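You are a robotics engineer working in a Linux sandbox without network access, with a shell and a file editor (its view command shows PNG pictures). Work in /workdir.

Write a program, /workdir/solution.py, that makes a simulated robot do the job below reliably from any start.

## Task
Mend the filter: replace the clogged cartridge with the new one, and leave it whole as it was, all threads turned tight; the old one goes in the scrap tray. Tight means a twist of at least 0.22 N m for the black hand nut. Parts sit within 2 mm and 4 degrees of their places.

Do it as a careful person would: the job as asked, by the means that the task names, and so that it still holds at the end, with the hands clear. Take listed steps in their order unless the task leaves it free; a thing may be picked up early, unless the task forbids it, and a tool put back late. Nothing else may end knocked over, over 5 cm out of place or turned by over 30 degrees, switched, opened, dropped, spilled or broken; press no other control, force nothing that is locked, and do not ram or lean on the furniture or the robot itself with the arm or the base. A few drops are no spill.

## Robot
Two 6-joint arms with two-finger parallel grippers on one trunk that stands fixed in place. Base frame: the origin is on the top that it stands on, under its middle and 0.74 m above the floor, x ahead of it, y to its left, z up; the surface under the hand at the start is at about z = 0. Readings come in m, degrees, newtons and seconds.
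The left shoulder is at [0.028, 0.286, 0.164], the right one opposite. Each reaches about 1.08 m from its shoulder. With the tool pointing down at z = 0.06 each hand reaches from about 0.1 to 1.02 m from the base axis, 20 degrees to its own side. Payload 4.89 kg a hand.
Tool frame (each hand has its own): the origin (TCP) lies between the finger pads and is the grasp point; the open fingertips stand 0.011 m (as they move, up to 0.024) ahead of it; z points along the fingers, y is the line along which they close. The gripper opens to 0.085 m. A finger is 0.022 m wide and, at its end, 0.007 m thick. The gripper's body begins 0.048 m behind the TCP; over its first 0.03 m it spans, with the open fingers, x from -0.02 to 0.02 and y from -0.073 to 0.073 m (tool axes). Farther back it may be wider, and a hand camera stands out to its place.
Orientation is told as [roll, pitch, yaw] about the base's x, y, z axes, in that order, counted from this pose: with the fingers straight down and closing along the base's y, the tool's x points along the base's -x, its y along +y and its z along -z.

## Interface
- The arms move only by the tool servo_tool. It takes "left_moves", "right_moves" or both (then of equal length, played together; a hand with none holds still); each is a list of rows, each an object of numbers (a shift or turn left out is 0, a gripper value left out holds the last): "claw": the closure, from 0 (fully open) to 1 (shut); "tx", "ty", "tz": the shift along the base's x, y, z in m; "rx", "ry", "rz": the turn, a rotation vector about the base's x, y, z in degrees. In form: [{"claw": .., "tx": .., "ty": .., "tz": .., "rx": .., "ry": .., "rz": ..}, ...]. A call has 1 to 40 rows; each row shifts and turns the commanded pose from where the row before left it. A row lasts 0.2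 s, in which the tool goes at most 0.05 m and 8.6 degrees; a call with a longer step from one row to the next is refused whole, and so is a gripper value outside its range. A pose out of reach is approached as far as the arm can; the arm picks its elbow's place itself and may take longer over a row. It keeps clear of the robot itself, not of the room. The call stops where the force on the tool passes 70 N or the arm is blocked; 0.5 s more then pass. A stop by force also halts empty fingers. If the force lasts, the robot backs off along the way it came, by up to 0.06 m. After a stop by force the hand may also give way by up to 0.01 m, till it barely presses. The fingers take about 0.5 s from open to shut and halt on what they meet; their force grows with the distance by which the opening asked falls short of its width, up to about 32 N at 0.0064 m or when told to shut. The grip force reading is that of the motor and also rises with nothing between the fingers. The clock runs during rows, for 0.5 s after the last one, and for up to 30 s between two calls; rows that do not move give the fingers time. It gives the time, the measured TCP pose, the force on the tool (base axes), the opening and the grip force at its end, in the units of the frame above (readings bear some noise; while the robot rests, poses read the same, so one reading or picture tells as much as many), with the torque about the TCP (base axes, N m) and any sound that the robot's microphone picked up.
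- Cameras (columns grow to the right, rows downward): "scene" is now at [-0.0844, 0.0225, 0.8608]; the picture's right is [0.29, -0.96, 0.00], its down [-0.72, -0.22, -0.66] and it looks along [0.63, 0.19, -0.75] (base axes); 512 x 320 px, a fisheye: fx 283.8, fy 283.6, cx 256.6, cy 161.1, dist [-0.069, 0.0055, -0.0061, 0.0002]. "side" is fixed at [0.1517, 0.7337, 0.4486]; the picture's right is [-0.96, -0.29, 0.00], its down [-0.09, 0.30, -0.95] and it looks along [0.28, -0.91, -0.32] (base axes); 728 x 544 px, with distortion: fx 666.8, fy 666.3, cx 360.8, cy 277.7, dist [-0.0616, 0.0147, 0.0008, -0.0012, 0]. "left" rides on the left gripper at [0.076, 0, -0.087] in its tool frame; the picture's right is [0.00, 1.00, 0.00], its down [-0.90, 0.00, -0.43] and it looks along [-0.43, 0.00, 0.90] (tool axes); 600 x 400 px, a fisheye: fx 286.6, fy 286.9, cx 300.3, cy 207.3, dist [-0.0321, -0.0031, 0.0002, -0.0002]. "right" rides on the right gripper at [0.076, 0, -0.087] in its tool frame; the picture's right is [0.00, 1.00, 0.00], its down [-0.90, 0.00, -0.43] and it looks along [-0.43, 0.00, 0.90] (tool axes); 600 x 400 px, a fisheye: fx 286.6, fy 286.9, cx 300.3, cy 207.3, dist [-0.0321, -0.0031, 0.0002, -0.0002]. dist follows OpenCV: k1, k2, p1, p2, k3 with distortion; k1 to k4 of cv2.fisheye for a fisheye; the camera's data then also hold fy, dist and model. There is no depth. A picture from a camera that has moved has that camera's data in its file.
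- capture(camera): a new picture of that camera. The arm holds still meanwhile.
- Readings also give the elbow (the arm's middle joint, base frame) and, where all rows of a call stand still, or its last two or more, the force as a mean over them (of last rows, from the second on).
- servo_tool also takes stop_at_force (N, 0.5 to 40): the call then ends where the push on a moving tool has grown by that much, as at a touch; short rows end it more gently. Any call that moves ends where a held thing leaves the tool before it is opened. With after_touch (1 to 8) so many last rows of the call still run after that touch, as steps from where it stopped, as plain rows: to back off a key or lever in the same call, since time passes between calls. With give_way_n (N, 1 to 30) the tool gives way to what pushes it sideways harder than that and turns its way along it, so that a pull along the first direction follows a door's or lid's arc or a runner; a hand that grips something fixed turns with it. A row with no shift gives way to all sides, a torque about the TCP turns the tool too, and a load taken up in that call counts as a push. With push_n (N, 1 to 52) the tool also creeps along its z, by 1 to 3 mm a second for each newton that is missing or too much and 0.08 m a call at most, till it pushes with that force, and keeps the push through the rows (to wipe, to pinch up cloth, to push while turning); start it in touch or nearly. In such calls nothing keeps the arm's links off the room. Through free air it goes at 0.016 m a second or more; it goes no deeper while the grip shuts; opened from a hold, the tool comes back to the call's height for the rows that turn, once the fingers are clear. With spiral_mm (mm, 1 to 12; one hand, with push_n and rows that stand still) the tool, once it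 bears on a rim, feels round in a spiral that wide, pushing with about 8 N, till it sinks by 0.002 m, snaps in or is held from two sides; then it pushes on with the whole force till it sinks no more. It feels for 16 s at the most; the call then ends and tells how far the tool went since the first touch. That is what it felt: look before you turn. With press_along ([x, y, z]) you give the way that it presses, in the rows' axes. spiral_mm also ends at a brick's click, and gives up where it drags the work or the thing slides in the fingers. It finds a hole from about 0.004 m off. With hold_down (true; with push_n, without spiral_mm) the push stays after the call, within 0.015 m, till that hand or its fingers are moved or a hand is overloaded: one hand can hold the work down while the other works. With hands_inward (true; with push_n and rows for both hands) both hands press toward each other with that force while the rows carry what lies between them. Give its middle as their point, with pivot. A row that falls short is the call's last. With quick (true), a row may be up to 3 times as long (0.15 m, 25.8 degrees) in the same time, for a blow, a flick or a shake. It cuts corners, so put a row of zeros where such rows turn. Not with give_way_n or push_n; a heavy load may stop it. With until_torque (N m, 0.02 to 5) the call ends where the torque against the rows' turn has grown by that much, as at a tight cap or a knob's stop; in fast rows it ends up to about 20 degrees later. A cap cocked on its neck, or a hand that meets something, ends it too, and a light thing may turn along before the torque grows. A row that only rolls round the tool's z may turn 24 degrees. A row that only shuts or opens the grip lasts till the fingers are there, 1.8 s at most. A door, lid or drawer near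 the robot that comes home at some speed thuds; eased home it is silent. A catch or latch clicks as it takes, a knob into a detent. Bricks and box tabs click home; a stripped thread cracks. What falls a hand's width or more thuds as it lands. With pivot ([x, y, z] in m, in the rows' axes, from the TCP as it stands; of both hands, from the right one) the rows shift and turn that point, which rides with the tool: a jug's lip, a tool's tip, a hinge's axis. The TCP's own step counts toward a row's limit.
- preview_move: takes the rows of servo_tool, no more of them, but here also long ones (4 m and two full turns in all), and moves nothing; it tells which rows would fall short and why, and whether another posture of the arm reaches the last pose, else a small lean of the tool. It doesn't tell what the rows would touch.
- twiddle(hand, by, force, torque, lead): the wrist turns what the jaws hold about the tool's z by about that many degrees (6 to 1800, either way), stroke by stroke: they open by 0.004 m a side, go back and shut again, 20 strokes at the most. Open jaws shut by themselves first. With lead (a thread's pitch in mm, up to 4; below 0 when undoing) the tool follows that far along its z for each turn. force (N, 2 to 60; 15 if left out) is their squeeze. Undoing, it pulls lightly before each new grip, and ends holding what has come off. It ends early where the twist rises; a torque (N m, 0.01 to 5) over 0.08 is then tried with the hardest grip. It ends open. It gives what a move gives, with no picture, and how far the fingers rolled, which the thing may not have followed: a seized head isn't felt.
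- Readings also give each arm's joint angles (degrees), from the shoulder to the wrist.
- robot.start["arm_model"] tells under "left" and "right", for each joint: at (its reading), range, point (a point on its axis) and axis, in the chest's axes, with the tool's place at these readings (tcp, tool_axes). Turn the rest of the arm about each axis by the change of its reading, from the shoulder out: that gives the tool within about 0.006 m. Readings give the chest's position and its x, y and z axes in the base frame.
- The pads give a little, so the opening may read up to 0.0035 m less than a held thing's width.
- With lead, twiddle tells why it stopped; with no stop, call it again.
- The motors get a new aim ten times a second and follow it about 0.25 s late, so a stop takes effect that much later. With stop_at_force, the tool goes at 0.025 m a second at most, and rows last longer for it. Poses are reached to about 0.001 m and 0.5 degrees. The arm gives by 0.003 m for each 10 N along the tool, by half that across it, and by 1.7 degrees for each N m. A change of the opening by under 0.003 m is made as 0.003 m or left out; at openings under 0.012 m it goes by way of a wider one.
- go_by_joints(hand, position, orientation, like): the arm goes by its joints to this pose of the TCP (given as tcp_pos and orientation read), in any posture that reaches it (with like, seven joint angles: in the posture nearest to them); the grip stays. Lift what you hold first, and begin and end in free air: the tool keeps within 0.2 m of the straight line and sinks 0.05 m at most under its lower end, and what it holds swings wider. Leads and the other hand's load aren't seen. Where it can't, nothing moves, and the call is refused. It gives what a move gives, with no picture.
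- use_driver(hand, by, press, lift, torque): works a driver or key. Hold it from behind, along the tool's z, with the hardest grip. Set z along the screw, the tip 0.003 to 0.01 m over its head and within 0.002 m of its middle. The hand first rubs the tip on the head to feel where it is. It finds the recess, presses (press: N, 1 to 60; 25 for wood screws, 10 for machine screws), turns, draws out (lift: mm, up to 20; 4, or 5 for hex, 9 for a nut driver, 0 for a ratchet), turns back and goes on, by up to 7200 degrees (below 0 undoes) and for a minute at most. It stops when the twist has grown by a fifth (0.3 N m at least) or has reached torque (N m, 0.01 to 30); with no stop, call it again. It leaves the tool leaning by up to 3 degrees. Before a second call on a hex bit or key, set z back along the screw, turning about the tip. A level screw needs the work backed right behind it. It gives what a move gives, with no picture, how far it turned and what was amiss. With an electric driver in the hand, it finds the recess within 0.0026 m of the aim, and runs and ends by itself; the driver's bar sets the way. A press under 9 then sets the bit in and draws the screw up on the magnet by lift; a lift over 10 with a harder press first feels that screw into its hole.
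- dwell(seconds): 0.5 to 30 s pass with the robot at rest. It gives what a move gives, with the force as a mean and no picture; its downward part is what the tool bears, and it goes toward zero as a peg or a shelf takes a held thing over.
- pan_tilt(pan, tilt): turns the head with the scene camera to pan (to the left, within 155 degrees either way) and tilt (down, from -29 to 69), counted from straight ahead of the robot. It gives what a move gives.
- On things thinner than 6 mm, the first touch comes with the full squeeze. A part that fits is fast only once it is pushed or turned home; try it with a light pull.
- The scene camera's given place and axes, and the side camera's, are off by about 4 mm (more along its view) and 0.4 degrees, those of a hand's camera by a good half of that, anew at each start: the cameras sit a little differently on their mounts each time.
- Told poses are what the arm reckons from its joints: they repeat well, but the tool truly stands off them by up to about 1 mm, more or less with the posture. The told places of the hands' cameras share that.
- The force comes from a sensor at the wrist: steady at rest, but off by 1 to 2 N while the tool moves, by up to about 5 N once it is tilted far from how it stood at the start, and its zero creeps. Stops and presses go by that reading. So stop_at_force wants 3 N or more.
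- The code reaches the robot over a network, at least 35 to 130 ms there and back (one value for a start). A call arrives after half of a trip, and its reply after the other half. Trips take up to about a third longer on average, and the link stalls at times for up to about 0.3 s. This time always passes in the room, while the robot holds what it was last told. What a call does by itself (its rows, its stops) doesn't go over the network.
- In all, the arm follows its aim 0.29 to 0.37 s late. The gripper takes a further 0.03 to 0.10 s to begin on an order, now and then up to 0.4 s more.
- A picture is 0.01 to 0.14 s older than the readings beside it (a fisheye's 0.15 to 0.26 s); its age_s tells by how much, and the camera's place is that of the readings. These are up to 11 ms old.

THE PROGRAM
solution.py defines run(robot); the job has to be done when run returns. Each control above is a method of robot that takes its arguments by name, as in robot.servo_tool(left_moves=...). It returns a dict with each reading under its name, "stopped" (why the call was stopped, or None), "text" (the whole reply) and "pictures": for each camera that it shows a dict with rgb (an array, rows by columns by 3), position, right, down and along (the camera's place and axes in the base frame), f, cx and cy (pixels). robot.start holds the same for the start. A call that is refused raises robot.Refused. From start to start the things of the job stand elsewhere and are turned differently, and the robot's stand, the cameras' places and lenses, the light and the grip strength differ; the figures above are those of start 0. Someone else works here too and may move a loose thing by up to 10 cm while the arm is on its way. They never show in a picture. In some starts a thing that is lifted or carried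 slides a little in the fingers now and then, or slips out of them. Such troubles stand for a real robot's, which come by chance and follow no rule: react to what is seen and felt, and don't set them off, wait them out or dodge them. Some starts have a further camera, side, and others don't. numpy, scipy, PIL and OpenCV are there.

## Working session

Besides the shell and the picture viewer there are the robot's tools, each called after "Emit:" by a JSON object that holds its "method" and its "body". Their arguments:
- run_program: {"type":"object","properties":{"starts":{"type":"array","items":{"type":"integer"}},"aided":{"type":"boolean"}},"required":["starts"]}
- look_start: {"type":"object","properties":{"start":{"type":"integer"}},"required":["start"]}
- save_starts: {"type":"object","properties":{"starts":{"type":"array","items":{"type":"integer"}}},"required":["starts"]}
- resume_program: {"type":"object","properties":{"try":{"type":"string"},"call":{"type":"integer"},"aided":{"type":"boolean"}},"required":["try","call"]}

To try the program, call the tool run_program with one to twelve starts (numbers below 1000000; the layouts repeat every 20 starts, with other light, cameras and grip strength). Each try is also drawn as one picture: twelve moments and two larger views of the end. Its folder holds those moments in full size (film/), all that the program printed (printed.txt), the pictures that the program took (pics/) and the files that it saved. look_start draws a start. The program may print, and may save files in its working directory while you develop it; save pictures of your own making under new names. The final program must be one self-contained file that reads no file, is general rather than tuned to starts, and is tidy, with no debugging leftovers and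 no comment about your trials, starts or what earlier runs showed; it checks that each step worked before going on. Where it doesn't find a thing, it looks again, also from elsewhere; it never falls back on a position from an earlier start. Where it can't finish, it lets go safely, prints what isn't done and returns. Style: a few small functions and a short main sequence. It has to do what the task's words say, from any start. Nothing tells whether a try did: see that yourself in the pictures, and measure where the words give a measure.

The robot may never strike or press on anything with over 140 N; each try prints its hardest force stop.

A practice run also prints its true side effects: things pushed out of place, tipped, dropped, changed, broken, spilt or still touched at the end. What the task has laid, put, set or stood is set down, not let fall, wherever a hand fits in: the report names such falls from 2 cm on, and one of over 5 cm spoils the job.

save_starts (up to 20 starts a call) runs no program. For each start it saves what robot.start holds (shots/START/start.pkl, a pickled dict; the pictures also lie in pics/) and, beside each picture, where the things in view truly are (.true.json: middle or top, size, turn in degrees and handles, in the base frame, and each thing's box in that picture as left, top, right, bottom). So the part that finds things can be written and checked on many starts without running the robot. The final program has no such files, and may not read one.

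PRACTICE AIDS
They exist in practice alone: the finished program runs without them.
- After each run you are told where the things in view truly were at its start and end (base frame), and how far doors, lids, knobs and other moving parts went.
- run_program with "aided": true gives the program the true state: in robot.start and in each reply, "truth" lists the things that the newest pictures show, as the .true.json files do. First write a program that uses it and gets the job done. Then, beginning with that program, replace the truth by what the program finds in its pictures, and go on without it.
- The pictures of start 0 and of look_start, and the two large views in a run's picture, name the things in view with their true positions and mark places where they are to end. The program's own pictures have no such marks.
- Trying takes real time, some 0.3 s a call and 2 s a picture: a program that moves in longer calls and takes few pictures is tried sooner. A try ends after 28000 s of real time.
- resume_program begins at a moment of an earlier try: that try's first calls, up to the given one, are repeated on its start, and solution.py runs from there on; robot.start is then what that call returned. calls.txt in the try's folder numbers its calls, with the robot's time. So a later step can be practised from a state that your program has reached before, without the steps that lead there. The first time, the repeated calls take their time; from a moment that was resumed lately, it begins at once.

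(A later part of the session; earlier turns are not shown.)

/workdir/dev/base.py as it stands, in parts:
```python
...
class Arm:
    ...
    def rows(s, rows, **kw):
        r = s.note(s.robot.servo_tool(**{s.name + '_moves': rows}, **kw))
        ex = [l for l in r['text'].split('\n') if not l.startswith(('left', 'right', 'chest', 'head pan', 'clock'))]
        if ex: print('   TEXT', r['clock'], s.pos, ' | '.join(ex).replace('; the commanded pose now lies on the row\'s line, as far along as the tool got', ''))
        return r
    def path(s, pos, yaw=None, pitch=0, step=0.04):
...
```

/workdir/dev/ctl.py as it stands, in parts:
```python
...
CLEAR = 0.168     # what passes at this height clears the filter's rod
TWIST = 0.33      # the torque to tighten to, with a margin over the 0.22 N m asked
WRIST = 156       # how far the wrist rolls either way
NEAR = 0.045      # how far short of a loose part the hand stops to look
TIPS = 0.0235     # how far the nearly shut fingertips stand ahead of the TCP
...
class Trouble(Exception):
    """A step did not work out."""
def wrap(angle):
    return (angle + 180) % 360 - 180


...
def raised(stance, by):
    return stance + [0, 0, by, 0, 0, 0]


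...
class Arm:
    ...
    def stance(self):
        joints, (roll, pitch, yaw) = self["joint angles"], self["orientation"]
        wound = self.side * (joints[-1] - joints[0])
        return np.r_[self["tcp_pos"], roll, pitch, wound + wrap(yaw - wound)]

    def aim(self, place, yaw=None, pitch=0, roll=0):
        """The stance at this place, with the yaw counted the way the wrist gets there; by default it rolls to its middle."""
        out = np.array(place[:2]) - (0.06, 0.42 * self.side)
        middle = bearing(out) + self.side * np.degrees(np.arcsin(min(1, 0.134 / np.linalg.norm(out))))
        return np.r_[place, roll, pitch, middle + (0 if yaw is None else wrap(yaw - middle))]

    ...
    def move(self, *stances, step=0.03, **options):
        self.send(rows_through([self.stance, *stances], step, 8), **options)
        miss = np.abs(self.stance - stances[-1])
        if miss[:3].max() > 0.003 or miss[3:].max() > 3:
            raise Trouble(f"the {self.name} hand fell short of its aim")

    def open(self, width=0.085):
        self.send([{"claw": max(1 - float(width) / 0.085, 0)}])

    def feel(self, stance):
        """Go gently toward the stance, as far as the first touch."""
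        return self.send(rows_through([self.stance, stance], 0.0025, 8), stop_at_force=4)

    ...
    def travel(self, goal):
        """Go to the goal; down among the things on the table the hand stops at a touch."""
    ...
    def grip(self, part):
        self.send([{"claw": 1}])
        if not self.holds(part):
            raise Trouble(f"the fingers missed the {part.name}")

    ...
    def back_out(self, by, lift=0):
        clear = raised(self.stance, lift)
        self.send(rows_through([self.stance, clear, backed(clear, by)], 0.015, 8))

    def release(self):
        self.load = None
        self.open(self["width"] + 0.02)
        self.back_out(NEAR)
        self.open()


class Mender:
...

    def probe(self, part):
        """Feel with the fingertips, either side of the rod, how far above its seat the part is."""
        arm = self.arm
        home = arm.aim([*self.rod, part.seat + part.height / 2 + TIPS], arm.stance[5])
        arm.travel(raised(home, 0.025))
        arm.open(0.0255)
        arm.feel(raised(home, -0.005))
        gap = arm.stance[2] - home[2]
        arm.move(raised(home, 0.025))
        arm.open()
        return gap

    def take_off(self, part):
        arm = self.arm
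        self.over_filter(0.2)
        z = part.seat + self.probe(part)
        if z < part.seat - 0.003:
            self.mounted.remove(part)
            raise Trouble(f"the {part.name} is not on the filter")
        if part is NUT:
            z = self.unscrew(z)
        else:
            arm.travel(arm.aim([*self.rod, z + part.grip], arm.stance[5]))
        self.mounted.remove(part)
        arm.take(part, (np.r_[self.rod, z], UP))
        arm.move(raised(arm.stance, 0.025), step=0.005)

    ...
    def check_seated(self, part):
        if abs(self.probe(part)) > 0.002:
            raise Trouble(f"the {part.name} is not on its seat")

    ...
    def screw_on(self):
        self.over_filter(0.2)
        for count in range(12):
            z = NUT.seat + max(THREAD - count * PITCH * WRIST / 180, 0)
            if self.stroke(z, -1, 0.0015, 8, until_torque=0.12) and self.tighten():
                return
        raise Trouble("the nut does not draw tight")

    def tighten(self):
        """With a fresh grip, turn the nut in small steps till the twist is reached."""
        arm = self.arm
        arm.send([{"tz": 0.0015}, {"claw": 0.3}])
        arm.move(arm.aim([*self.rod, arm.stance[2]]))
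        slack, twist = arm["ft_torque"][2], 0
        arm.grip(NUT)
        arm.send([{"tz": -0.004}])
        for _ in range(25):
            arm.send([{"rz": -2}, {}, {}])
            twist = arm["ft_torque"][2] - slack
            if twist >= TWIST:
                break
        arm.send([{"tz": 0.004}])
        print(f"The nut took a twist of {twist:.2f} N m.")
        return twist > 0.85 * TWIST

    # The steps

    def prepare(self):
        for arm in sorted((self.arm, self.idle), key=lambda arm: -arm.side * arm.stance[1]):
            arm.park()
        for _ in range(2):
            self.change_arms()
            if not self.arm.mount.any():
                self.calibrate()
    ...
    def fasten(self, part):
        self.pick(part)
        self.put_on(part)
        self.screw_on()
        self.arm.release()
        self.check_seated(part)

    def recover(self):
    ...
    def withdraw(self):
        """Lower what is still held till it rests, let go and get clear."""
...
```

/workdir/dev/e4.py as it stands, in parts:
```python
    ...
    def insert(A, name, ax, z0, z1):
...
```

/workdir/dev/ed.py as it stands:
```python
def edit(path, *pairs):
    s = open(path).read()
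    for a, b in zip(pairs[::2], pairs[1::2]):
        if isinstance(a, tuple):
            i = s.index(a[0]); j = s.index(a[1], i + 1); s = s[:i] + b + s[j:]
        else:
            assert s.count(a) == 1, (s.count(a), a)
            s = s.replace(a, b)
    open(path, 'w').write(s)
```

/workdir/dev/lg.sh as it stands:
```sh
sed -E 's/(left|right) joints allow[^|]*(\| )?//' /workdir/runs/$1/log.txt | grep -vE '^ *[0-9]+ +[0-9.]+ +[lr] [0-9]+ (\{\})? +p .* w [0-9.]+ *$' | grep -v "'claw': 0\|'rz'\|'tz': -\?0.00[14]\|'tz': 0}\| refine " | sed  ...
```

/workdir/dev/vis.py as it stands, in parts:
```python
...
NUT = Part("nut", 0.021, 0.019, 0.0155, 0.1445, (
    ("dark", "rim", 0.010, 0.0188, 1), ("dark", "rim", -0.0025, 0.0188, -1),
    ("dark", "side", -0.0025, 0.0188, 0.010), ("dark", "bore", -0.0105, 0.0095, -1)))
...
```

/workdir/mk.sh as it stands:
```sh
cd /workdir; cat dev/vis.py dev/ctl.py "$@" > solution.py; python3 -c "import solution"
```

```bash
cd /workdir && cat dev/vis.py; ls runs | tail -30
```

```text
"""Mend the water filter: nut and bell off, clogged cartridge to the scrap tray, new one in, bell on, nut tight."""
from contextlib import suppress
from dataclasses import dataclass
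from functools import lru_cache

import cv2
import numpy as np
from scipy.ndimage import map_coordinates
from scipy.optimize import least_squares
from scipy.spatial.transform import Rotation

UP = np.array([0.0, 0.0, 1.0])
TABLE = ((0.02, -0.45), (0.62, 0.48))  # the corners of the work area, between the arms
SURE, LIKELY = 0.53, 0.42  # how well a part has to match: from close by, and where a closer look or a grip follows


@dataclass(frozen=True)
class Part:
    """A round part. Its pose is a pair: its middle, and its axis (up when it is fitted)."""
    name: str
    height: float
    radius: float
    grip: float   # the TCP's place above the middle when the part is held from the top
    seat: float   # the middle's height on the filter
    edges: tuple  # (colour, shape, place along the axis, radius, end), see outline()

    @property
    def span(self):
        """How wide the fingers open for it."""
        return 2 * self.radius + 0.016


CAPS = tuple(("blue", shape, end * z, r, end) for end in (1, -1)
             for shape, z, r in (("rim", 0.0468, 0.0208), ("seam", 0.041, 0.0206), ("bore", 0.047, 0.0075)))
NEW = Part("new cartridge", 0.094, 0.021, 0.035, 0.079, CAPS)
OLD = Part("clogged cartridge", 0.094, 0.021, 0.035, 0.079, CAPS)
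BAND = 0.007  # the width of the bell's blue band
BELL = Part("bell", 0.102, 0.029, 0.033, 0.083, (
    ("misty", "rim", 0.046, 0.029, 1), ("misty", "side", -0.035, 0.029, 0.045), ("stripe", "ring", -0.039, 0.0292, 1),
    ("blue", "band", -0.039 - BAND / 2, 0.0292, 1), ("blue", "band", -0.039 + BAND / 2, 0.0292, -1)))
NUT = Part("nut", 0.021, 0.019, 0.0155, 0.1445, (
    ("dark", "rim", 0.010, 0.0188, 1), ("dark", "rim", -0.0025, 0.0188, -1),
    ("dark", "side", -0.0025, 0.0188, 0.010), ("dark", "bore", -0.0105, 0.0095, -1)))
# The head is told by its foot plate and label; its axis lies in the plate and points to the label.
LABEL = Part("label", 0.110, 0.060, 0.0, 0.010, (("blue", "oblong", 0.0484, 0.035, 0.0047),))
HEAD = Part("filter head", 0.110, 0.060, 0.0, 0.010, LABEL.edges + (("faint", "oblong", 0, 0.060, 0.055),))
# The contrast of a clear edge: of something blue or dark, a thin blue stripe, a faint edge either way round, clear plastic.
CLEAR_EDGE = {"blue": 0.12, "dark": 0.12, "stripe": 0.06, "faint": 0.06, "misty": 0.04}


def unit(v):
    return v / (np.linalg.norm(v, axis=-1, keepdims=True) + 1e-12)


def grid(low, high, step):
    return np.mgrid[low[0]:high[0]:step, low[1]:high[1]:step].reshape(2, -1).T


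def lifted(points, z):
    return np.c_[points[:, :2], np.full(len(points), z)]


class View:
    """A fisheye picture with its camera; mount corrects the camera's told place (m) and turn (rad)."""

    def __init__(self, picture, mount=np.zeros(6), rows=None):
        self.picture = picture
        self.remount(mount)
        rgb = cv2.GaussianBlur(picture["rgb"].astype(np.float32), (0, 0), 0.7) + 10
        grey = rgb[(rgb.max(axis=2) < 1.3 * rgb.min(axis=2)) & (rgb.min(axis=2) > 50)]
        rgb /= np.median(grey / grey.mean(axis=1, keepdims=True), axis=0) * np.percentile(rgb, 70)
        r, g, b = np.moveaxis(rgb[:rows], 2, 0)
        self.tint = {"red": r / g * np.minimum(b / g, 1), "green": g / np.maximum(r, b), "blue": b / np.maximum(r, g),
                     "brown": r / g, "white": b * np.minimum(b / r, 1) ** 2}
        self.shade = {"blue": b - (r + g) / 2, "dark": -rgb[:rows].max(axis=2), "stripe": np.log(b ** 0.5 / r),
                      "faint": np.log(r + g + b), "misty": cv2.GaussianBlur(np.log(b / r), (0, 0), 0.7)}

    def remount(self, mount):
        axes = np.array([self.picture[k] for k in ("right", "down", "along")])
        self.eye = self.picture["position"] + mount[:3] @ axes
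        self.axes = Rotation.from_rotvec(mount[3:]).as_matrix() @ axes

    def project(self, points):
        """The rows and columns at which the points show."""
        x, y, z = np.moveaxis((points - self.eye) @ self.axes.T, -1, 0)
        off = np.hypot(x, y) + 1e-9
        angle = np.arctan2(off, z)
        lens = self.picture
        scale = np.where(angle < 1.05, angle * np.polyval([*lens["dist"][::-1], 1], angle ** 2), 100) / off
        return np.array([lens["fy"] * scale * y + lens["cy"], lens["f"] * scale * x + lens["cx"]])

    def sample(self, image, points):
        return map_coordinates(image, self.project(points), order=1, cval=np.nan)

    def shows(self, points):
        return np.isfinite(self.sample(self.shade["dark"], points))

    def contrast(self, colour, points, step):
        """How clearly an edge runs through the points, with its colour on the side of the step; 1 is clear."""
        if colour == "misty":  # the tint tells where clear plastic is, but its edges are sharper in brightness
            colour = "faint"

        def shade(steps):
            return self.sample(self.shade[colour], points + steps * step)
        change = shade(0) - np.maximum(shade(3), shade(-3)) if colour == "stripe" else shade(1) - shade(-1)
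        return np.nan_to_num(np.abs(change) if colour == "faint" else change) / CLEAR_EDGE[colour]

    @lru_cache(maxsize=6)
    def edge_map(self, colour, slack):
        """For each of 16 directions, how clear an edge facing that way lies within slack pixels, in percent."""
        image, ways = self.shade[colour], np.float32(np.arange(16) * np.pi / 8)
        if colour == "stripe":
            shifts = np.round(3 * np.c_[np.sin(ways), np.cos(ways)]).astype(int)
            change = image - [np.maximum(np.roll(image, by, (0, 1)), np.roll(image, -by, (0, 1))) for by in shifts]
        else:
            down, right = (cv2.Sobel(image, cv2.CV_32F, *order, scale=0.25) for order in ((0, 1), (1, 0)))
            facing = np.cos(np.arctan2(down, right) - ways[:, None, None])
            change = np.hypot(down, right) * ((np.abs(facing) if colour == "faint" else facing) > 0.93)
        if colour == "blue":
            change *= cv2.dilate(self.tint["blue"], np.ones((5, 5))) > 1.08
        clears = np.uint8(np.clip(100 / CLEAR_EDGE[colour] * change, 0, 100))
        disc = cv2.getStructuringElement(cv2.MORPH_ELLIPSE, (2 * slack + 1,) * 2)
        return np.array([cv2.blur(cv2.dilate(clear, disc), (3, 3)) for clear in clears])


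def outline(part, centre, axis, view, count):
    """Points on a part's edges, for one pose or many. Yields for each edge: its colour, the points,
    a step of one pixel across the edge into the colour, and which points are in sight.
    A rim bounds an end face, a bore pierces it, a seam is a cap's inner edge, a side is the wall's silhouette from z to end.
    A band on clear plastic shows all round: by its two edges where it is over 4 pixels wide, else as one ring."""
    centre, axis = centre[..., None, :], axis[..., None, :]
    height = np.sum((view.eye - centre) * axis, -1, keepdims=True)
    out = view.eye - centre - height * axis
    front, flank = unit(out), np.cross(axis, unit(out))
    turn = (np.arange(count)[:, None] + 0.5) * 2 * np.pi / count
    for colour, shape, z, r, end in part.edges:
        graze = np.minimum(r / np.linalg.norm(out, axis=-1, keepdims=True), 1)
        if shape == "side":
            radial = graze * front + np.sign(np.sin(turn)) * np.sqrt(1 - graze ** 2) * flank
            seen = (graze < 0.8) & ((end - z) / np.hypot(1, height * graze / r) > 0.009)
            z, along, inward = z + (end - z) * np.abs(turn / np.pi - 1), axis, -radial
        elif shape == "oblong":
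            cos, sin, beside = np.cos(turn), np.sin(turn), np.cross(UP, axis)
            size, long = np.maximum(np.abs(cos), np.abs(sin)), np.abs(cos) > np.abs(sin)
            z, radial = z + end * cos / size, beside * sin / size
            along, inward, seen = np.where(long, beside, axis), np.where(long, -cos * axis, -radial), True
        else:
            radial = np.cos(turn) * front + np.sin(turn) * flank
            along, wall, face = np.cross(axis, radial), np.cos(turn) > graze, end * (height - z) > 0
            pixels = BAND * r * np.abs(np.cos(turn) / graze - 1) * view.picture["f"] / ((r / graze) ** 2 + (height - z) ** 2)
            inward, seen = {"rim": (-radial - end * axis, wall ^ face), "seam": (end * axis, wall),
                            "bore": (radial, end * (height - z) * graze > 0.4 * r),
                            "band": (end * axis, pixels > 4), "ring": (radial, (1 < pixels) & (pixels <= 4))}[shape]
        points = centre + z * axis + r * radial
        ray = points - view.eye
        step = unit(np.cross(ray, along)) * np.linalg.norm(ray, axis=-1, keepdims=True) / view.picture["f"]
        step *= np.sign(np.sum(step * inward, -1, keepdims=True))
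        yield colour, points, step, np.broadcast_to(seen, points.shape)[..., 0]


def trace(view, part, centre, axis, span):
    """Find a part's edges up to span pixels from where its pose puts them. Gives a row for each point:
    its place along the axis, its offset from it, the plane through the eye that holds the edge, and its weight."""
    rows = []
    shifts = np.arange(-span, span + 0.01, 0.25)
    for colour, points, step, seen in outline(part, centre, axis, view, 48):
        points, step = points[seen], step[seen]
        clear = view.contrast(colour, points[:, None] + shifts[:, None] * step[:, None], step[:, None])
        best = np.argmax(clear * np.exp(-0.5 * (shifts / span) ** 2), axis=1)
        weight = np.clip(clear[np.arange(len(best)), best], 0, 1) * (np.abs(shifts[best]) < span)
        ray = points - view.eye
        plane = unit(np.cross(np.cross(step, ray), ray + shifts[best, None] * step))
        z = (points - centre) @ axis
        rows.append(np.c_[z, points - centre - np.outer(z, axis), plane @ view.axes.T, weight][view.shows(points)])
    return np.vstack(rows)


def misfit(view, traced, centre, axis):
    """By how many pixels a part in this pose misses the traced edges."""
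    radial = traced[:, 1:4] - np.outer(traced[:, 1:4] @ axis, axis)
    rays = unit((centre + np.outer(traced[:, 0], axis) + radial - view.eye) @ view.axes.T)
    return np.sum(rays * traced[:, 4:7], axis=1) * view.picture["f"]


def fit(views, part, pose_of, spread, spans):
    """Adjust the numbers that pose_of() turns into a pose, each within about its spread, till the part's
    edges match the views. Gives these numbers and the share of the outline that was found."""
    x = np.zeros(len(spread))
    for span in spans:
        pose = pose_of(x * spread)
        traces = [trace(view, part, *pose, span) for view in views]
        weights = np.vstack(traces)[:, 7]

        def misses(x):
            pose = pose_of(x * spread)
            return np.concatenate([misfit(view, traced, *pose) for view, traced in zip(views, traces)])

        def cost(x):
            miss = misses(x) * 4 / span
            return np.r_[weights * np.sign(miss) * np.sqrt(np.log1p(miss ** 2)), x]
        x = least_squares(cost, x, method="lm", ftol=1e-4).x
    return x * spread, np.sum(weights * (np.abs(misses(x)) < 1)) / max(len(weights), 40)


def refine(views, part, pose, shift, lean, frame=np.eye(3)):
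    """The part's pose near the given one, and the share of its outline that was found.
    It may shift and lean by about so much along the frame's axes."""
    def pose_of(x):
        return pose[0] + frame @ x[:3], unit(pose[1] + frame @ x[3:])
    x, share = fit(views, part, pose_of, np.r_[np.ones(3) * shift, np.ones(3) * lean], (6, 3, 2))
    return pose_of(x), share


def likeness(views, part, centres, axes, step):
    """For many poses about step apart, how much of the part's outline the views show."""
    score, total = 0, 0
    for view in views:
        slack = int(0.7 * step * view.picture["f"] / np.linalg.norm(centres - view.eye, axis=1).min() + 1)
        for colour, points, across, seen in outline(part, centres, axes, view, 16):
            at = view.project(points)
            way = np.round(np.arctan2(*(view.project(points + across) - at)) * 8 / np.pi) % 16
            clear = map_coordinates(view.edge_map(colour, slack), [way, *at], order=0, cval=40) / 100
            score, total = score + np.sum(clear * seen, axis=1), total + np.sum(seen, axis=1)
    return score / total


def candidates(views, part, centres, axes, step, count=4):
    """The likeliest few of all pairs of these middles and axes."""
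    centres = centres[np.any([view.shows(centres) for view in views], axis=0)]
    if part.edges[0][0] == "blue":
        for view in views:
            gap = cv2.distanceTransform(np.uint8(view.tint["blue"] < 1.12), cv2.DIST_L2, 3)
            reach = 0.6 * part.height * view.picture["f"] / np.linalg.norm(centres - view.eye, axis=1)
            centres = centres[~(view.sample(gap, centres) > reach)]
    if not len(centres):
        return
    scores = np.array([likeness(views, part, centres, axis, step) for axis in axes])
    for _ in range(count):
        a, c = np.unravel_index(np.argmax(scores), scores.shape)
        yield centres[c], axes[a]
        scores[np.ix_(axes @ axes[a] > 0.8, np.linalg.norm(centres - centres[c], axis=1) < 0.02)] = 0


def resting_match(views, part, poses):
    """The best match among poses in which the part stands or lies, and how well it matches, from 0 to 1."""
    turn = 0.1 * is_lying(poses[0])
    loose = part not in (HEAD, LABEL)
    shift, lean = (0.01, 0.01, 0.002 * loose), (turn, turn, 0.2 * turn * loose)
    pose, share = max((refine(views, part, pose, shift, lean) for pose in poses), key=lambda match: match[1])
    return pose, np.sqrt(share * likeness(views, part, pose[0][None], pose[1], 0.003)[0]) * plausibility(views, part, pose)


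def is_lying(pose):
    return abs(pose[1][2]) < 0.7


def is_upright(pose):
    return pose[1][2] > 0.7


def plausibility(views, part, pose):
    """Check what the outline doesn't tell: only the clogged cartridge is brown, and the nut's brass hub is its underside."""
    centre, axis = pose

    def mostly(colour, least, spots):
        tints = np.array([view.sample(view.tint[colour], points) for view, points in zip(views, spots)])
        return np.mean(tints > least) > np.mean(tints <= least)
    if part.edges is CAPS:
        core = centre + np.outer(np.linspace(-0.03, 0.03, 20), axis)
        pleats = [core + 0.02 * unit(np.cross(axis, np.cross(view.eye - centre, axis))) for view in views]
        return mostly("brown", 1.2, pleats) == (part is OLD)
    if part is NUT:
        hub = centre + (0.002 * level_axes(360) - 0.007 * axis if is_lying(pose) else 0.007 * level_axes(360) + 0.01 * UP)
        brass = not mostly("blue", 0.75, [hub] * len(views))
        return 0.8 + 0.15 * brass if is_lying(pose) else brass != is_upright(pose)
    return 1


def sight(views, part, pose, least=SURE):
    """The pose of a resting part close to the given pose, or None where it isn't there."""
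    centres = pose[0] + lifted(grid((-0.012, -0.012), (0.013, 0.013), 0.003), 0)
    pose, quality = resting_match(views, part, [pose, *candidates(views, part, centres, pose[1][None], 0.003, 2)])
    return pose if quality > least else None


def search(views, part, places):
    """Poses about these places in which the part seems to rest, the likeliest first."""
    standing, lying = part.height / 2 + 0.004, part.radius + 0.003
    if part is HEAD:
        postures = [(part.seat, level_axes(360))]
    elif part.edges is CAPS:
        postures = [(standing, UP[None]), (lying, level_axes(180)), (lying + 0.015, unit(level_axes(360) + 0.35 * UP))]
    else:
        postures = [(standing, UP[None]), (standing, -UP[None]), (lying, level_axes(360))]
    matches = [resting_match(views, part, [pose]) for z, axes in postures
               for pose in candidates(views, part, lifted(places, z), axes, 0.006)]
    poses = []
    for pose, quality in sorted(matches, key=lambda match: -match[1]):
        if quality > LIKELY and all(np.linalg.norm(pose[0] - other[0]) > 0.015 for other in poses):
            poses.append(pose)
    return poses


def level_axes(span, step=10):
    angles = np.radians(np.arange(0, span, step))
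    return np.c_[np.cos(angles), np.sin(angles), 0 * angles]


def patch(views, colour, least, z, area, near=TABLE[0]):
    """The points, at height z, of the coloured patch that all views agree on and that is nearest to this area."""
    points = lifted(grid(near, TABLE[1], 0.004), z)
    tints = np.array([view.sample(view.tint[colour], points) for view in views])
    mask = np.any(tints > least, axis=0) & ~np.any(tints <= least, axis=0)
    mask = cv2.morphologyEx(np.uint8(mask).reshape(len(set(points[:, 0])), -1), cv2.MORPH_CLOSE, np.ones((3, 3)))
    hulls = [cv2.convexHull(c) for c in cv2.findContours(mask, cv2.RETR_EXTERNAL, cv2.CHAIN_APPROX_SIMPLE)[0]]
    errors = [abs(cv2.contourArea(hull) * 0.004 ** 2 / area - 1) for hull in hulls]
    if min(errors, default=1) > 0.9:
        return points[:0]
    return points[cv2.fillConvexPoly(0 * mask, hulls[np.argmin(errors)], 1).ravel() > 0]
017_start108
017_start110
017_start112
017_start115
017_start116
017_start120
017_start2
017_start24
017_start25
017_start9
018_start108
018_start110
018_start112
018_start115
018_start116
018_start130
018_start24
018_start25
019_start105
019_start108
019_start115
019_start116
019_start123
019_start127
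019_start131
019_start2
019_start24
019_start25
020_start25
021_start25
```

```bash
cd /workdir && cat runs/020_start25/x.txt; echo; cat runs/021_start25/x.txt
```

```text
open -31.9 z161.4 [-0.02 -0.02 -0.01 -0.02 -0.01 -0.01] F [ 0.2 -0.3 -0.1] g 0.1 0.0597 rel 63.0 head -88.0
light grip -32.0 z161.3 [-0.14 -0.2   0.04 -0.07 -0.06  0.01] F [ 0.2  0.3 -0.5] g 18.2 0.0376 rel 63.0 head -88.0
press -31.7 z156.4 [-0.08 -0.03  0.   -0.04 -0.04 -0.04] F [-0.1  0.3  0.7] g 2.9 0.0376 rel 63.0 head -88.0
0 -33.4 z156.4 [ 0.16 -0.02 -0.02 -0.01 -0.04 -0.02] F [ 0.1 -0.6 -0.2] g 1.7 0.0373 rel 63.0 head -88.0
1 -35.3 z156.4 [-0.01 -0.02 -0.01 -0.01 -0.03 -0.01] F [ 0.1 -0.8  0.1] g 1.6 0.0373 rel 63.0 head -88.0
2 -37.3 z156.4 [-0.01 -0.01 -0.03 -0.02 -0.02 -0.03] F [-0.2 -0.4  0.1] g 1.3 0.037 rel 63.0 head -88.0
3 -39.4 z156.4 [-0.01  0.    0.    0.   -0.01 -0.01] F [-0.1 -0.1  0.2] g 0.0 0.0363 rel 64.0 head -88.0
4 -41.4 z156.4 [0.02 0.01 0.01 0.02 0.01 0.02] F [ 0.   0.1 -0.1] g 0.5 0.037 rel 64.0 head -88.0
5 -43.5 z156.4 [0.02 0.02 0.01 0.02 0.02 0.01] F [0.  0.  0.2] g 1.6 0.0373 rel 63.0 head -88.0
6 -45.6 z156.4 [0.05 0.04 0.02 0.02 0.01 0.02] F [ 0.2 -0.4  0. ] g 2.1 0.0373 rel 63.0 head -88.0
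open -45.5 z156.3 [0.   0.   0.   0.   0.01 0.  ] F [ 0.  -0.2  0.2] g 0.0 0.0601 rel 63.0 head -88.0
tips -31.6 z178.4 [ 0.   -0.01  0.   -0.01 -0.01 -0.01] F [ 0.  -0.3  0.1] g 0.1 0.0251 rel 63.0 head -88.0
push -31.6 z178.2 [-0.04  0.    0.01  0.   -0.02  0.  ] F [-7.8  4.2 36.1] g 3.7 0.0264 rel 63.0 head -88.0
0 -33.4 z178.2 [0.13 0.14 0.12 0.1  0.09 0.11] F [-7.2  4.  36.5] g 4.2 0.0264 rel 62.0 head -88.0
1 -35.3 z178.4 [0.16 0.17 0.16 0.1  0.12 0.13] F [-7.8  4.5 36.2] g 4.2 0.0264 rel 60.0 head -88.0
2 -37.3 z178.4 [0.23 0.19 0.17 0.17 0.12 0.11] F [-7.7  4.2 36.5] g 3.8 0.0264 rel 58.0 head -88.0
3 -39.2 z178.4 [0.25 0.22 0.23 0.22 0.21 0.19] F [-7.7  4.3 36.1] g 4.0 0.0264 rel 56.0 head -88.0
4 -41.5 z178.4 [0.31 0.26 0.23 0.23 0.23 0.21] F [-6.9  4.9 36.2] g 3.9 0.0264 rel 54.0 head -88.0
5 -43.4 z178.3 [0.34 0.32 0.31 0.3  0.27 0.26] F [-3.7  1.9 34.9] g 3.7 0.0264 rel 53.0 head -88.0
6 -45.2 z178.2 [0.3  0.29 0.29 0.27 0.28 0.26] F [-3.7  1.8 35.2] g 3.9 0.0264 rel 52.0 head -88.0
7 -47.3 z178.0 [0.26 0.29 0.28 0.27 0.25 0.24] F [-3.3  0.4 35.1] g 3.6 0.0264 rel 52.0 head -88.0
8 -49.4 z178.2 [0.26 0.26 0.26 0.24 0.23 0.24] F [-1.  -0.2 33.6] g 3.0 0.0248 rel 52.0 head -88.0
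9 -51.0 z178.1 [0.31 0.29 0.29 0.27 0.28 0.28] F [-1.  -0.4 33.7] g 3.4 0.0251 rel 53.0 head -89.0
0 -49.5 z178.1 [-0.28 -0.24 -0.24 -0.19 -0.18 -0.17] F [-1.9 -0.1 34.3] g 3.9 0.0251 rel 53.0 head -89.0
-1 -46.8 z178.1 [-0.29 -0.27 -0.22 -0.18 -0.15 -0.15] F [-1.7 -0.5 35. ] g 3.6 0.0251 rel 55.0 head -88.0
-2 -44.6 z178.1 [-0.15 -0.15 -0.14 -0.16 -0.13 -0.14] F [-1.3  1.2 34.5] g 4.5 0.0251 rel 57.0 head -88.0
-3 -42.0 z178.1 [-0.2  -0.19 -0.15 -0.13 -0.13 -0.12] F [-1.3  0.5 34. ] g 3.8 0.0251 rel 59.0 head -88.0
-4 -39.3 z178.1 [-0.16 -0.13 -0.11 -0.11 -0.07 -0.07] F [-1.8  0.  34.8] g 3.2 0.0251 rel 62.0 head -88.0
-5 -36.9 z178.1 [-0.12 -0.1  -0.09 -0.07 -0.07 -0.07] F [-2.   0.4 34.9] g 4.0 0.0251 rel 64.0 head -88.0
-6 -34.4 z178.1 [-0.08 -0.07 -0.07 -0.07 -0.06 -0.06] F [-2.3  0.3 34.4] g 3.9 0.0251 rel 67.0 head -88.0
-7 -31.8 z178.1 [-0.06 -0.05 -0.05 -0.03 -0.04 -0.02] F [-1.5  0.9 34.7] g 4.0 0.0251 rel 69.0 head -88.0
-8 -29.5 z178.2 [-0.05 -0.04 -0.03 -0.03 -0.03 -0.03] F [-1.8  0.4 34.6] g 4.3 0.0251 rel 71.0 head -88.0
-9 -26.9 z178.2 [-0.05 -0.05 -0.05 -0.05 -0.05 -0.04] F [-1.7  0.6 33.7] g 3.2 0.0251 rel 74.0 head -88.0
-10 -24.3 z178.2 [-0.06 -0.05 -0.05 -0.05 -0.05 -0.04] F [-2.3  0.4 34.3] g 3.3 0.0251 rel 77.0 head -88.0
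-11 -21.7 z178.2 [-0.05 -0.05 -0.05 -0.05 -0.05 -0.04] F [-1.3  1.2 33.9] g 3.7 0.0251 rel 79.0 head -88.0
-12 -19.2 z178.3 [-0.04 -0.02 -0.01  0.02 -0.01  0.02] F [-0.6  1.3 34.4] g 4.2 0.0251 rel 81.0 head -88.0
-13 -16.8 z178.3 [-0.06 -0.04 -0.02 -0.01 -0.01 -0.01] F [-0.3  1.6 34.5] g 3.8 0.0251 rel 84.0 head -88.0
-14 -14.1 z178.3 [-0.06 -0.06 -0.04 -0.03 -0.05 -0.05] F [ 2.5  1.1 34.2] g 3.6 0.0251 rel 86.0 head -88.0
-15 -11.6 z178.3 [-0.06 -0.06 -0.05 -0.05 -0.05 -0.04] F [ 0.   2.1 34.4] g 3.6 0.0251 rel 89.0 head -88.0
-16 -9.3 z178.3 [ 0.03 -0.02 -0.02 -0.02 -0.01 -0.02] F [-0.5  2.3 34.4] g 3.3 0.0251 rel 91.0 head -88.0
-17 -6.8 z178.3 [-0.07 -0.06 -0.05 -0.04 -0.06 -0.04] F [-0.3  2.5 34.5] g 3.5 0.0251 rel 94.0 head -88.0cat: runs/020_start25/x.txt: No such file or directory
```

```bash
cd /workdir && for r in 019_start25 019_start24 019_start105; do echo $r; awk '/> screw_on/{f=1} f' runs/$r/log.txt | sed -E 's/(left|right) joints allow[^|]*(\| )?//; s/ +/ /g' | cut -c1-200 | tail -42 | head -34; done
```

```text
019_start25
 392 786.1 l 39 {'rz': -8, 'tz': -0.0} {'until_torque': 0.12} p [332.5 93.5 161.8] [0.0, 0.1, 172.3] F [-1.8, -3.5, 0.1] T [0.06, 0.01, 0.01] w 0.0376 
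 393 790.0 l 15 {'claw': 0.3} p [333.4 94.2 161.5] [0.0, -0.3, 124.5] F [0.1, 0.1, -0.1] T [-0.01, 0.03, -0.01] w 0.0591 
 394 790.8 l 1 {'stop_at_force': 6} p [333.4 94.3 162.3] [-0.2, 0.2, 124.0] F [-0.1, -0.3, -0.4] T [0.04, 0.0, -0.02] w 0.0591 
 395 791.9 l 1 {'claw': 1} p [332.3 93.6 162.3] [0.0, 0.1, 124.0] F [-3.7, -2.9, -0.1] T [0.02, 0.07, -0.03] w 0.037 
 396 792.8 l 1 {'tz': -0.0015} p [332.2 93.6 162.3] [0.0, 0.2, 124.0] F [-2.1, -3.1, 2.4] T [0.07, 0.12, -0.01] w 0.037 
 397 801.2 l 39 {'rz': -8, 'tz': -0.0} {'until_torque': 0.12} p [332.1 93.7 161.3] [0.0, 0.2, 172.2] F [-2.4, -3.3, 2.4] T [0.1, 0.04, 0.02] w 0.037 
 398 805.5 l 15 {'claw': 0.3} p [332.9 94.8 160.4] [0.0, 0.4, 124.4] F [0.2, -0.3, 0.3] T [0.04, 0.07, -0.02] w 0.0597 
 399 806.4 l 1 {'stop_at_force': 6} p [333.0 94.7 160.5] [0.3, -0.2, 124.4] F [0.2, -0.5, -0.1] T [0.07, 0.04, -0.01] w 0.0597 
 400 807.6 l 1 {'claw': 1} p [332.5 93.6 161.2] [0.4, -0.2, 124.3] F [-3.1, -3.2, -0.2] T [-0.04, 0.12, -0.01] w 0.038 
 401 808.5 l 1 {'tz': -0.0015} p [332.5 93.6 161.2] [0.3, -0.2, 124.3] F [-2.2, -3.1, 2.3] T [-0.01, 0.15, 0.01] w 0.038 
 402 816.9 l 39 {'rz': -8, 'tz': -0.0} {'until_torque': 0.12} p [332.6 93.6 160.1] [0.0, -0.1, -176.1] F [-0.5, -0.1, -0.1] T [-0.23, -0.03, -0.18] w 0.038 stopped in row 39 (left hand): the torque gr
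 402 816.9 > tighten
 403 818.1 l 2 {'tz': 0.0015} p [332.5 93.7 161.7] [0.0, -0.1, -175.5] F [0.0, -0.3, -0.5] T [0.04, 0.02, -0.02] w 0.0597 
 405 823.5 l 1 {'claw': 1} p [332.4 93.6 161.5] [0.0, -0.2, -31.9] F [0.3, -0.3, -0.2] T [-0.32, 0.17, -0.06] w 0.0376 
 406 824.3 l 1 {'tz': -0.004} p [332.4 93.6 161.4] [0.0, -0.2, -31.9] F [-2.4, 1.5, 11.0] T [0.1, 0.13, 0.07] w 0.0376 
 407 825.6 l 3 {'rz': -2} p [332.6 93.4 161.2] [-0.1, -0.3, -33.8] F [-1.4, 0.7, 9.3] T [0.01, 0.03, 0.12] w 0.0376 
 408 826.8 l 3 {'rz': -2} p [333.1 93.3 160.9] [-0.1, 0.2, -35.5] F [-1.8, 0.8, 9.9] T [0.0, 0.06, 0.13] w 0.0373 
 409 828.1 l 3 {'rz': -2} p [333.1 93.3 160.9] [-0.1, 0.2, -37.5] F [-1.9, 0.8, 7.8] T [0.1, 0.04, 0.24] w 0.0373 
 410 829.3 l 3 {'rz': -2} p [333.0 93.2 160.8] [-0.1, 0.2, -39.4] F [-2.2, 0.5, 7.1] T [0.01, 0.01, 0.13] w 0.0373 
 411 830.6 l 3 {'rz': -2} p [332.8 93.4 160.5] [-0.1, 0.2, -41.5] F [-1.5, 0.1, 7.1] T [0.12, 0.03, 0.11] w 0.0373 
 412 831.8 l 3 {'rz': -2} p [332.9 93.4 160.5] [-0.2, 0.2, -43.2] F [-1.3, 0.4, 7.5] T [0.02, 0.03, 0.26] w 0.037 
 413 833.1 l 3 {'rz': -2} p [332.9 93.3 160.4] [-0.3, 0.2, -45.2] F [-1.0, 0.2, 7.1] T [0.03, 0.09, 0.29] w 0.037 
 414 834.3 l 3 {'rz': -2} p [332.9 93.3 160.4] [-0.3, 0.2, -47.1] F [-1.8, 0.6, 7.7] T [-0.03, 0.08, 0.31] w 0.037 
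 415 836.0 l 1 {'tz': 0.004} p [332.8 93.3 160.3] [-0.2, 0.2, -47.7] F [1.9, 0.1, -4.2] T [-0.3, 0.14, 0.19] w 0.037 
 416 838.3 l 1 {'claw': 0.3294} p [332.6 93.4 159.2] [-0.3, 0.2, -47.8] F [0.1, -0.2, 0.3] T [0.05, 0.04, -0.01] w 0.0578 
 418 841.3 l 1 {'claw': 0.0} p [332.7 93.9 206.0] [-0.3, 0.2, -47.8] F [0.1, 0.0, -0.4] T [0.01, 0.03, -0.01] w 0.0851 
 418 841.3 > probe nut
 420 844.2 l 1 {'claw': 0.7} p [333.4 94.8 204.1] [0.4, -0.2, -47.8] F [0.1, -0.4, -0.4] T [0.06, 0.02, -0.01] w 0.0251 
 421 847.3 l 13 {'stop_at_force': 4} p [333.2 94.7 178.5] [-0.1, -0.3, -47.8] F [0.2, -0.1, 0.7] T [0.01, 0.05, 0.0] w 0.0251 stopped in row 13 (left hand): the force on the tool changed by as much as
 423 849.4 l 1 {'claw': 0.0} p [333.3 94.3 203.5] [0.2, 0.3, -47.8] F [-0.1, -0.7, -0.4] T [0.11, -0.01, -0.02] w 0.0851 
 423 849.4 > scrap clogged cartridge
 423 849.4 > change_arms
 424 853.7 > find_tray
 428 858.6 patch 1.1333953488372093 (345.0820007324219, -82.0983657836914) [0.345, -0.083, 0.015]
019_start24
 307 618.6 r 39 {'rz': -8, 'tz': -0.0} {'until_torque': 0.12} p [208.9 -31.2 163.6] [-0.1, 0.3, -105.5] F [0.3, -1.2, 3.0] T [-0.04, 0.03, 0.01] w 0.0372 
 308 622.5 r 15 {'claw': 0.3} p [208.9 -30.7 162.7] [-0.3, 0.0, -153.8] F [0.1, -0.3, -0.3] T [0.05, -0.02, -0.01] w 0.06 
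 309 623.5 r 1 {'stop_at_force': 6} p [208.8 -30.7 163.4] [-0.3, 0.0, -154.0] F [0.4, -0.1, 0.0] T [0.02, 0.03, -0.01] w 0.06 
 310 624.6 r 1 {'claw': 1} p [209.4 -31.3 163.6] [0.2, 0.0, -154.0] F [1.5, -3.8, 0.7] T [-0.13, 0.01, -0.02] w 0.0376 
 311 625.6 r 1 {'tz': -0.0015} p [209.4 -31.3 163.6] [0.2, 0.0, -154.0] F [0.2, -4.5, 6.2] T [-0.18, 0.01, -0.04] w 0.0376 
 312 637.3 r 39 {'rz': -8, 'tz': -0.0} {'until_torque': 0.12} p [209.0 -31.0 162.2] [-0.2, 0.1, -105.7] F [-3.2, -0.8, 0.8] T [-0.06, -0.08, 0.03] w 0.0376 
 313 641.3 r 15 {'claw': 0.3} p [209.1 -30.6 161.8] [0.2, -0.1, -153.7] F [0.3, 0.5, 0.1] T [-0.06, 0.01, 0.01] w 0.0592 
 314 642.2 r 1 {'stop_at_force': 6} p [209.2 -30.7 161.7] [-0.3, 0.1, -153.8] F [0.6, 0.0, 0.1] T [-0.01, 0.07, 0.02] w 0.0592 
 315 643.6 r 1 {'claw': 1} p [209.7 -31.3 162.0] [-0.2, 0.1, -153.8] F [0.9, -3.6, 0.1] T [-0.04, 0.05, 0.02] w 0.0376 
 316 644.5 r 1 {'tz': -0.0015} p [209.7 -31.3 162.0] [-0.2, 0.1, -153.8] F [0.6, -4.4, 2.9] T [-0.03, 0.07, 0.01] w 0.0376 
 317 653.1 r 39 {'rz': -8, 'tz': -0.0} {'until_torque': 0.12} p [209.0 -30.9 161.1] [-0.1, 0.4, -105.8] F [1.4, 0.5, -0.1] T [-0.09, 0.1, 0.04] w 0.0376 
 318 657.0 r 15 {'claw': 0.3} p [208.9 -30.5 160.8] [0.1, 0.1, -153.6] F [0.7, 0.3, -0.9] T [-0.02, 0.08, -0.01] w 0.0597 
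 319 658.0 r 1 {'stop_at_force': 6} p [208.9 -30.5 160.9] [0.0, 0.1, -153.8] F [0.2, 0.6, -0.6] T [-0.07, 0.01, -0.01] w 0.0597 
 320 659.8 r 1 {'claw': 1} p [209.5 -31.3 161.0] [-0.2, 0.2, -153.8] F [1.1, 0.4, -0.5] T [-0.04, 0.13, -0.01] w 0.0367 
 321 660.7 r 1 {'tz': -0.0015} p [209.5 -31.3 161.0] [-0.2, 0.2, -153.8] F [0.0, -0.2, 2.3] T [-0.05, 0.07, -0.01] w 0.0367 
 322 669.1 r 39 {'rz': -8, 'tz': -0.0} {'until_torque': 0.12} p [208.6 -31.0 159.8] [-0.2, 0.3, -90.1] F [0.8, 2.2, -0.2] T [-0.14, -0.59, -0.1] w 0.0367 stopped in row 39 (right hand): the torque gre
 322 669.1 > tighten
 323 670.4 r 2 {'tz': 0.0015} p [208.7 -30.8 161.3] [-0.2, 0.3, -89.9] F [0.1, 0.3, 0.3] T [-0.05, 0.0, -0.03] w 0.0597 
 325 675.9 r 1 {'claw': 1} p [209.1 -30.9 161.2] [-0.2, 0.3, 50.0] F [2.8, -2.2, -0.5] T [0.28, 0.14, 0.03] w 0.0376 
 326 676.9 r 1 {'tz': -0.004} p [209.1 -30.9 161.1] [-0.2, 0.3, 50.1] F [-1.1, -2.4, 9.9] T [-0.09, -0.07, 0.06] w 0.0376 
 327 678.3 r 3 {'rz': -2} p [209.1 -31.0 161.1] [-0.1, 0.1, 48.4] F [-0.9, -3.0, 10.6] T [-0.02, 0.08, 0.23] w 0.0376 
 328 679.6 r 3 {'rz': -2} p [209.1 -30.9 161.1] [-0.2, 0.1, 46.8] F [-0.7, -3.0, 10.8] T [-0.07, 0.04, 0.19] w 0.0376 
 329 681.0 r 3 {'rz': -2} p [209.1 -31.1 160.9] [0.0, -0.1, 44.7] F [-0.6, -3.3, 10.4] T [0.01, 0.08, 0.21] w 0.0376 
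 330 682.3 r 3 {'rz': -2} p [209.1 -31.0 160.9] [-0.2, -0.1, 42.7] F [-0.7, -3.1, 10.6] T [-0.09, 0.07, 0.31] w 0.0376 
 331 683.3 r 1 {'tz': 0.004} p [209.1 -31.0 160.9] [-0.2, -0.1, 42.5] F [1.3, 1.5, -0.5] T [-0.18, 0.01, 0.34] w 0.0376 
 332 684.4 r 1 {'claw': 0.3224} p [209.1 -31.0 161.4] [-0.1, -0.1, 42.2] F [-0.4, 0.3, -0.4] T [-0.05, -0.09, -0.01] w 0.0576 
 334 687.5 r 1 {'claw': 0.0} p [208.9 -30.4 206.2] [-0.1, -0.1, 42.2] F [0.2, -0.2, -0.3] T [0.02, 0.02, -0.02] w 0.0852 
 334 687.5 > probe nut
 336 690.6 r 1 {'claw': 0.7} p [209.0 -31.6 203.7] [0.1, 0.3, 42.2] F [0.6, 0.2, -0.1] T [-0.04, 0.07, 0.01] w 0.026 
 337 693.8 r 13 {'stop_at_force': 4} p [209.0 -30.1 178.8] [-0.2, -0.1, 42.2] F [0.4, 0.1, 0.7] T [0.0, 0.05, 0.0] w 0.026 stopped in row 13 (right hand): the force on the tool changed by as much as w
 339 696.1 r 1 {'claw': 0.0} p [209.1 -31.0 203.3] [0.2, 0.1, 42.2] F [-0.1, 0.5, -0.1] T [-0.08, -0.03, -0.02] w 0.0848 
 339 696.1 > scrap clogged cartridge
 339 696.1 > find_tray
 343 700.6 patch 1.1237209302325581 (286.11761474609375, -217.52943420410156) [0.286, -0.22, 0.015]
019_start105
 361 694.5 l 15 {'claw': 0.3} p [331.6 96.8 162.6] [0.0, -0.1, 124.2] F [-1.2, -0.7, 0.0] T [0.09, -0.16, -0.02] w 0.06 
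 362 695.3 l 1 {'stop_at_force': 6} p [331.6 97.0 163.8] [-0.5, 0.2, 124.6] F [-1.2, -0.5, -0.6] T [0.05, -0.18, -0.02] w 0.06 
 363 697.0 l 1 {'claw': 1} p [331.1 96.6 163.9] [-0.3, 0.1, 124.5] F [-5.0, -0.7, 0.9] T [0.06, -0.23, -0.03] w 0.0376 
 364 697.9 l 1 {'tz': -0.0015} p [331.2 96.6 163.9] [-0.3, 0.1, 124.5] F [-6.1, 0.2, 6.3] T [0.06, -0.17, -0.04] w 0.0376 
 365 708.8 l 39 {'rz': -8, 'tz': -0.0} {'until_torque': 0.12} p [330.8 95.8 162.7] [-0.1, 0.0, 172.6] F [-4.8, -3.4, 3.6] T [0.03, -0.03, 0.01] w 0.0376 
 366 713.1 l 15 {'claw': 0.3} p [331.9 96.9 162.1] [-0.1, 0.1, 124.4] F [-0.4, -0.1, -0.1] T [-0.01, -0.06, -0.01] w 0.0592 
 367 714.0 l 1 {'stop_at_force': 6} p [331.9 96.8 162.1] [-0.1, 0.1, 124.8] F [-0.7, 0.2, -0.4] T [-0.05, -0.1, -0.02] w 0.0592 
 368 715.2 l 1 {'claw': 1} p [331.5 96.4 162.4] [0.1, 0.1, 124.8] F [-2.6, -2.3, 0.8] T [-0.01, -0.04, -0.06] w 0.0367 
 369 716.1 l 1 {'tz': -0.0015} p [331.5 96.4 162.4] [0.0, 0.1, 124.8] F [-1.9, 0.3, 5.3] T [-0.02, 0.03, -0.04] w 0.0367 
 370 726.2 l 39 {'rz': -8, 'tz': -0.0} {'until_torque': 0.12} p [331.1 96.0 161.5] [-0.1, 0.2, 172.7] F [-5.9, -3.5, 2.6] T [0.0, -0.21, 0.02] w 0.0367 
 371 730.5 l 15 {'claw': 0.3} p [332.0 96.9 160.4] [0.0, 0.0, 124.5] F [-0.7, -0.2, -0.2] T [0.01, -0.09, -0.01] w 0.0597 
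 372 731.4 l 1 {'stop_at_force': 6} p [331.9 97.0 161.5] [0.0, 0.0, 124.5] F [-1.4, -0.1, -0.3] T [-0.01, -0.21, -0.02] w 0.0597 
 373 733.1 l 1 {'claw': 1} p [331.5 96.5 161.8] [0.0, 0.1, 124.5] F [-0.6, 0.2, -0.1] T [-0.04, -0.08, 0.01] w 0.0381 
 374 734.0 l 1 {'tz': -0.0015} p [331.5 96.5 161.8] [0.1, 0.0, 124.5] F [-2.2, 1.2, 5.1] T [-0.03, -0.1, 0.01] w 0.0381 
 375 742.3 l 39 {'rz': -8, 'tz': -0.0} {'until_torque': 0.12} p [331.3 95.8 160.3] [0.0, -0.2, -171.0] F [-1.1, 0.9, -0.5] T [-0.4, -0.2, -0.16] w 0.0381 stopped in row 39 (left hand): the torque grew
 375 742.3 > tighten
 376 743.5 l 2 {'tz': 0.0015} p [331.2 95.6 162.1] [0.0, -0.3, -170.6] F [-1.7, 0.9, 0.1] T [-0.15, -0.23, -0.02] w 0.0597 
 378 749.5 l 1 {'claw': 1} p [331.1 96.5 162.1] [0.0, -0.1, -31.3] F [-1.0, -6.1, -0.7] T [0.17, -0.31, 0.06] w 0.0367 
 379 750.4 l 1 {'tz': -0.004} p [331.1 96.5 162.0] [-0.1, -0.2, -31.3] F [-3.5, -3.1, 9.8] T [0.61, -0.15, 0.04] w 0.0367 
 380 751.7 l 3 {'rz': -2} p [331.0 96.5 161.9] [-0.2, -0.3, -33.3] F [-3.3, -0.9, 9.6] T [-0.62, 0.09, -0.13] w 0.0367 
 381 753.0 l 3 {'rz': -2} p [331.0 96.5 161.8] [-0.1, -0.3, -35.3] F [-3.5, -2.3, 9.4] T [0.39, -0.19, 0.13] w 0.0367 
 382 754.5 l 3 {'rz': -2} p [331.1 96.6 161.6] [-0.2, -0.4, -37.3] F [-1.8, -0.5, 7.5] T [-0.6, 0.23, 0.07] w 0.0367 
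 383 755.8 l 3 {'rz': -2} p [331.1 96.5 161.6] [-0.1, -0.1, -39.3] F [-2.5, -2.1, 8.0] T [0.16, 0.02, 0.31] w 0.0367 
 384 756.7 l 1 {'tz': 0.004} p [331.2 96.4 161.6] [0.0, -0.1, -39.4] F [1.2, -5.6, 0.0] T [-0.13, 0.35, 0.16] w 0.0367 
 385 758.2 l 1 {'claw': 0.3329} p [331.2 96.3 161.6] [0.0, -0.1, -39.4] F [-1.1, 0.1, 0.1] T [-0.03, -0.15, -0.02] w 0.0564 
 387 761.1 l 1 {'claw': 0.0} p [330.9 97.6 207.1] [0.0, -0.1, -39.4] F [-0.9, 0.2, -0.3] T [-0.05, -0.13, -0.02] w 0.0852 
 387 761.1 > probe nut
 389 764.1 l 1 {'claw': 0.7} p [332.4 96.4 203.0] [0.0, -0.1, -39.4] F [-1.8, 0.5, -0.1] T [-0.07, -0.24, -0.02] w 0.0252 
 390 767.0 l 12 {'stop_at_force': 4} p [332.5 96.3 178.8] [0.0, -0.1, -39.4] F [-1.4, 0.9, 1.0] T [-0.14, -0.2, -0.01] w 0.0252 stopped in row 12 (left hand): the force on the tool changed by as much 
 392 769.2 l 1 {'claw': 0.0} p [331.3 97.5 203.3] [0.1, 0.6, -39.4] F [-1.0, -0.9, -1.0] T [0.12, -0.15, -0.04] w 0.0852 
 392 769.2 > scrap clogged cartridge
 392 769.2 > change_arms
 393 773.5 > find_tray
 397 778.3 patch 1.1229767441860465 (343.93450927734375, -82.7213134765625) [0.345, -0.083, 0.015]
```

```bash
cd /workdir && grep -c '> tighten' runs/*/log.txt | awk -F: '{print $2}' | sort | uniq -c; grep -h "until_torque" runs/01[5-9]*/log.txt | grep -o "stopped in row [0-9]*" | sort | uniq -c
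cp dev/ctl.py dev/ctl_021.py
cat > /tmp/e.py <<'EOF'
import sys; sys.path.insert(0, 'dev')
from ed import edit
edit('dev/ctl.py',
('    def probe(self, part):', '    def take_off(self, part):'), '''    def touch(self, part):
        """Set the fingertips on the part, either side of the rod. Gives how far above its seat it is."""
        arm = self.arm
        home = arm.aim([*self.rod, part.seat + part.height / 2 + TIPS], arm.stance[5])
        arm.travel(raised(home, 0.025))
        arm.open(0.0255)
        arm.feel(raised(home, -0.005))
        return arm.stance[2] - home[2]

    def probe(self, part):
        gap = self.touch(part)
        self.arm.back_out(0.025)
        self.arm.open()
        return gap

''',
('    def tighten(self):', '    # The steps'), '''    def tighten(self):
        """Turn the snug nut on in small steps, and tell whether it took the twist. The fingertips press on its top:
        that holds the filter still, and the twist reads steadier than in a grip."""
        arm, twists = self.arm, [0]
        arm.release()
        arm.move(arm.aim(arm.stance[:3]))
        if abs(self.touch(NUT)) > 0.002:
            raise Trouble("the nut jams above its seat")
        slack = arm["ft_torque"][2]
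        arm.send([{}] * 8, push_n=PRESS)
        while len(twists) < 30 and min(twists[-2:]) < TWIST:
            arm.send([{"rz": -2}])
            twists.append(arm["ft_torque"][2] - slack)
        arm.back_out(NEAR)
        print(f"The nut took a twist of {twists[-1]:.2f} N m.")
        return min(twists[-2:]) > 0.8 * TWIST

''',
'''        self.screw_on()
        self.arm.release()
        self.check_seated(part)
''', '''        self.screw_on()
''',
'TWIST = 0.33      # the torque to tighten to, with a margin over the 0.22 N m asked\n',
'TWIST = 0.32      # the torque to tighten to, with a margin over the 0.22 N m asked\nPRESS = 48        # the push under which the fingertips pass that torque on\n')
EOF
python3 /tmp/e.py
cat > dev/x_tight.py <<'EOF'

def run(robot):
    global TWIST
    np.set_printoptions(suppress=True, precision=2, linewidth=220)
    m = Mender(robot)
    if m.idle.stance[2] < m.arm.stance[2]: m.arm, m.idle = m.idle, m.arm
    arm = m.arm; m.rod = arm.stance[:2]
    out = open('x.txt', 'w')
    def truth():
        T = {t['name']: t for t in robot.capture(camera=arm.name)['truth'] if 'centre' in t}
        try: return 'rel', wrap(T['black hand nut']['yaw'] - T['water filter head']['yaw']), 'head', T['water filter head']['yaw'], T['water filter head']['centre']
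        except KeyError: return ()
    send = arm.send
    def spy(rows, **o):
        r = send(rows, **o)
        print(len(rows), rows[0] if len(rows[0]) < 4 else '', o, '%.1f z%.1f' % (arm.stance[5], arm.stance[2] * 1000), arm['ft_torque'], 'F', arm['contact_force'], 'g', arm['grasp_force'], arm['width'], *truth(), file=out, flush=True)
        return r
    arm.send = spy
    print(m.tighten(), file=out)
    TWIST = 0.55
    print(m.tighten(), file=out)
    m.withdraw()
EOF
sh mk.sh dev/x_tight.py
```

```text
     32 0
     40 1
      1 stopped in row 37
      7 stopped in row 38
     25 stopped in row 39
```

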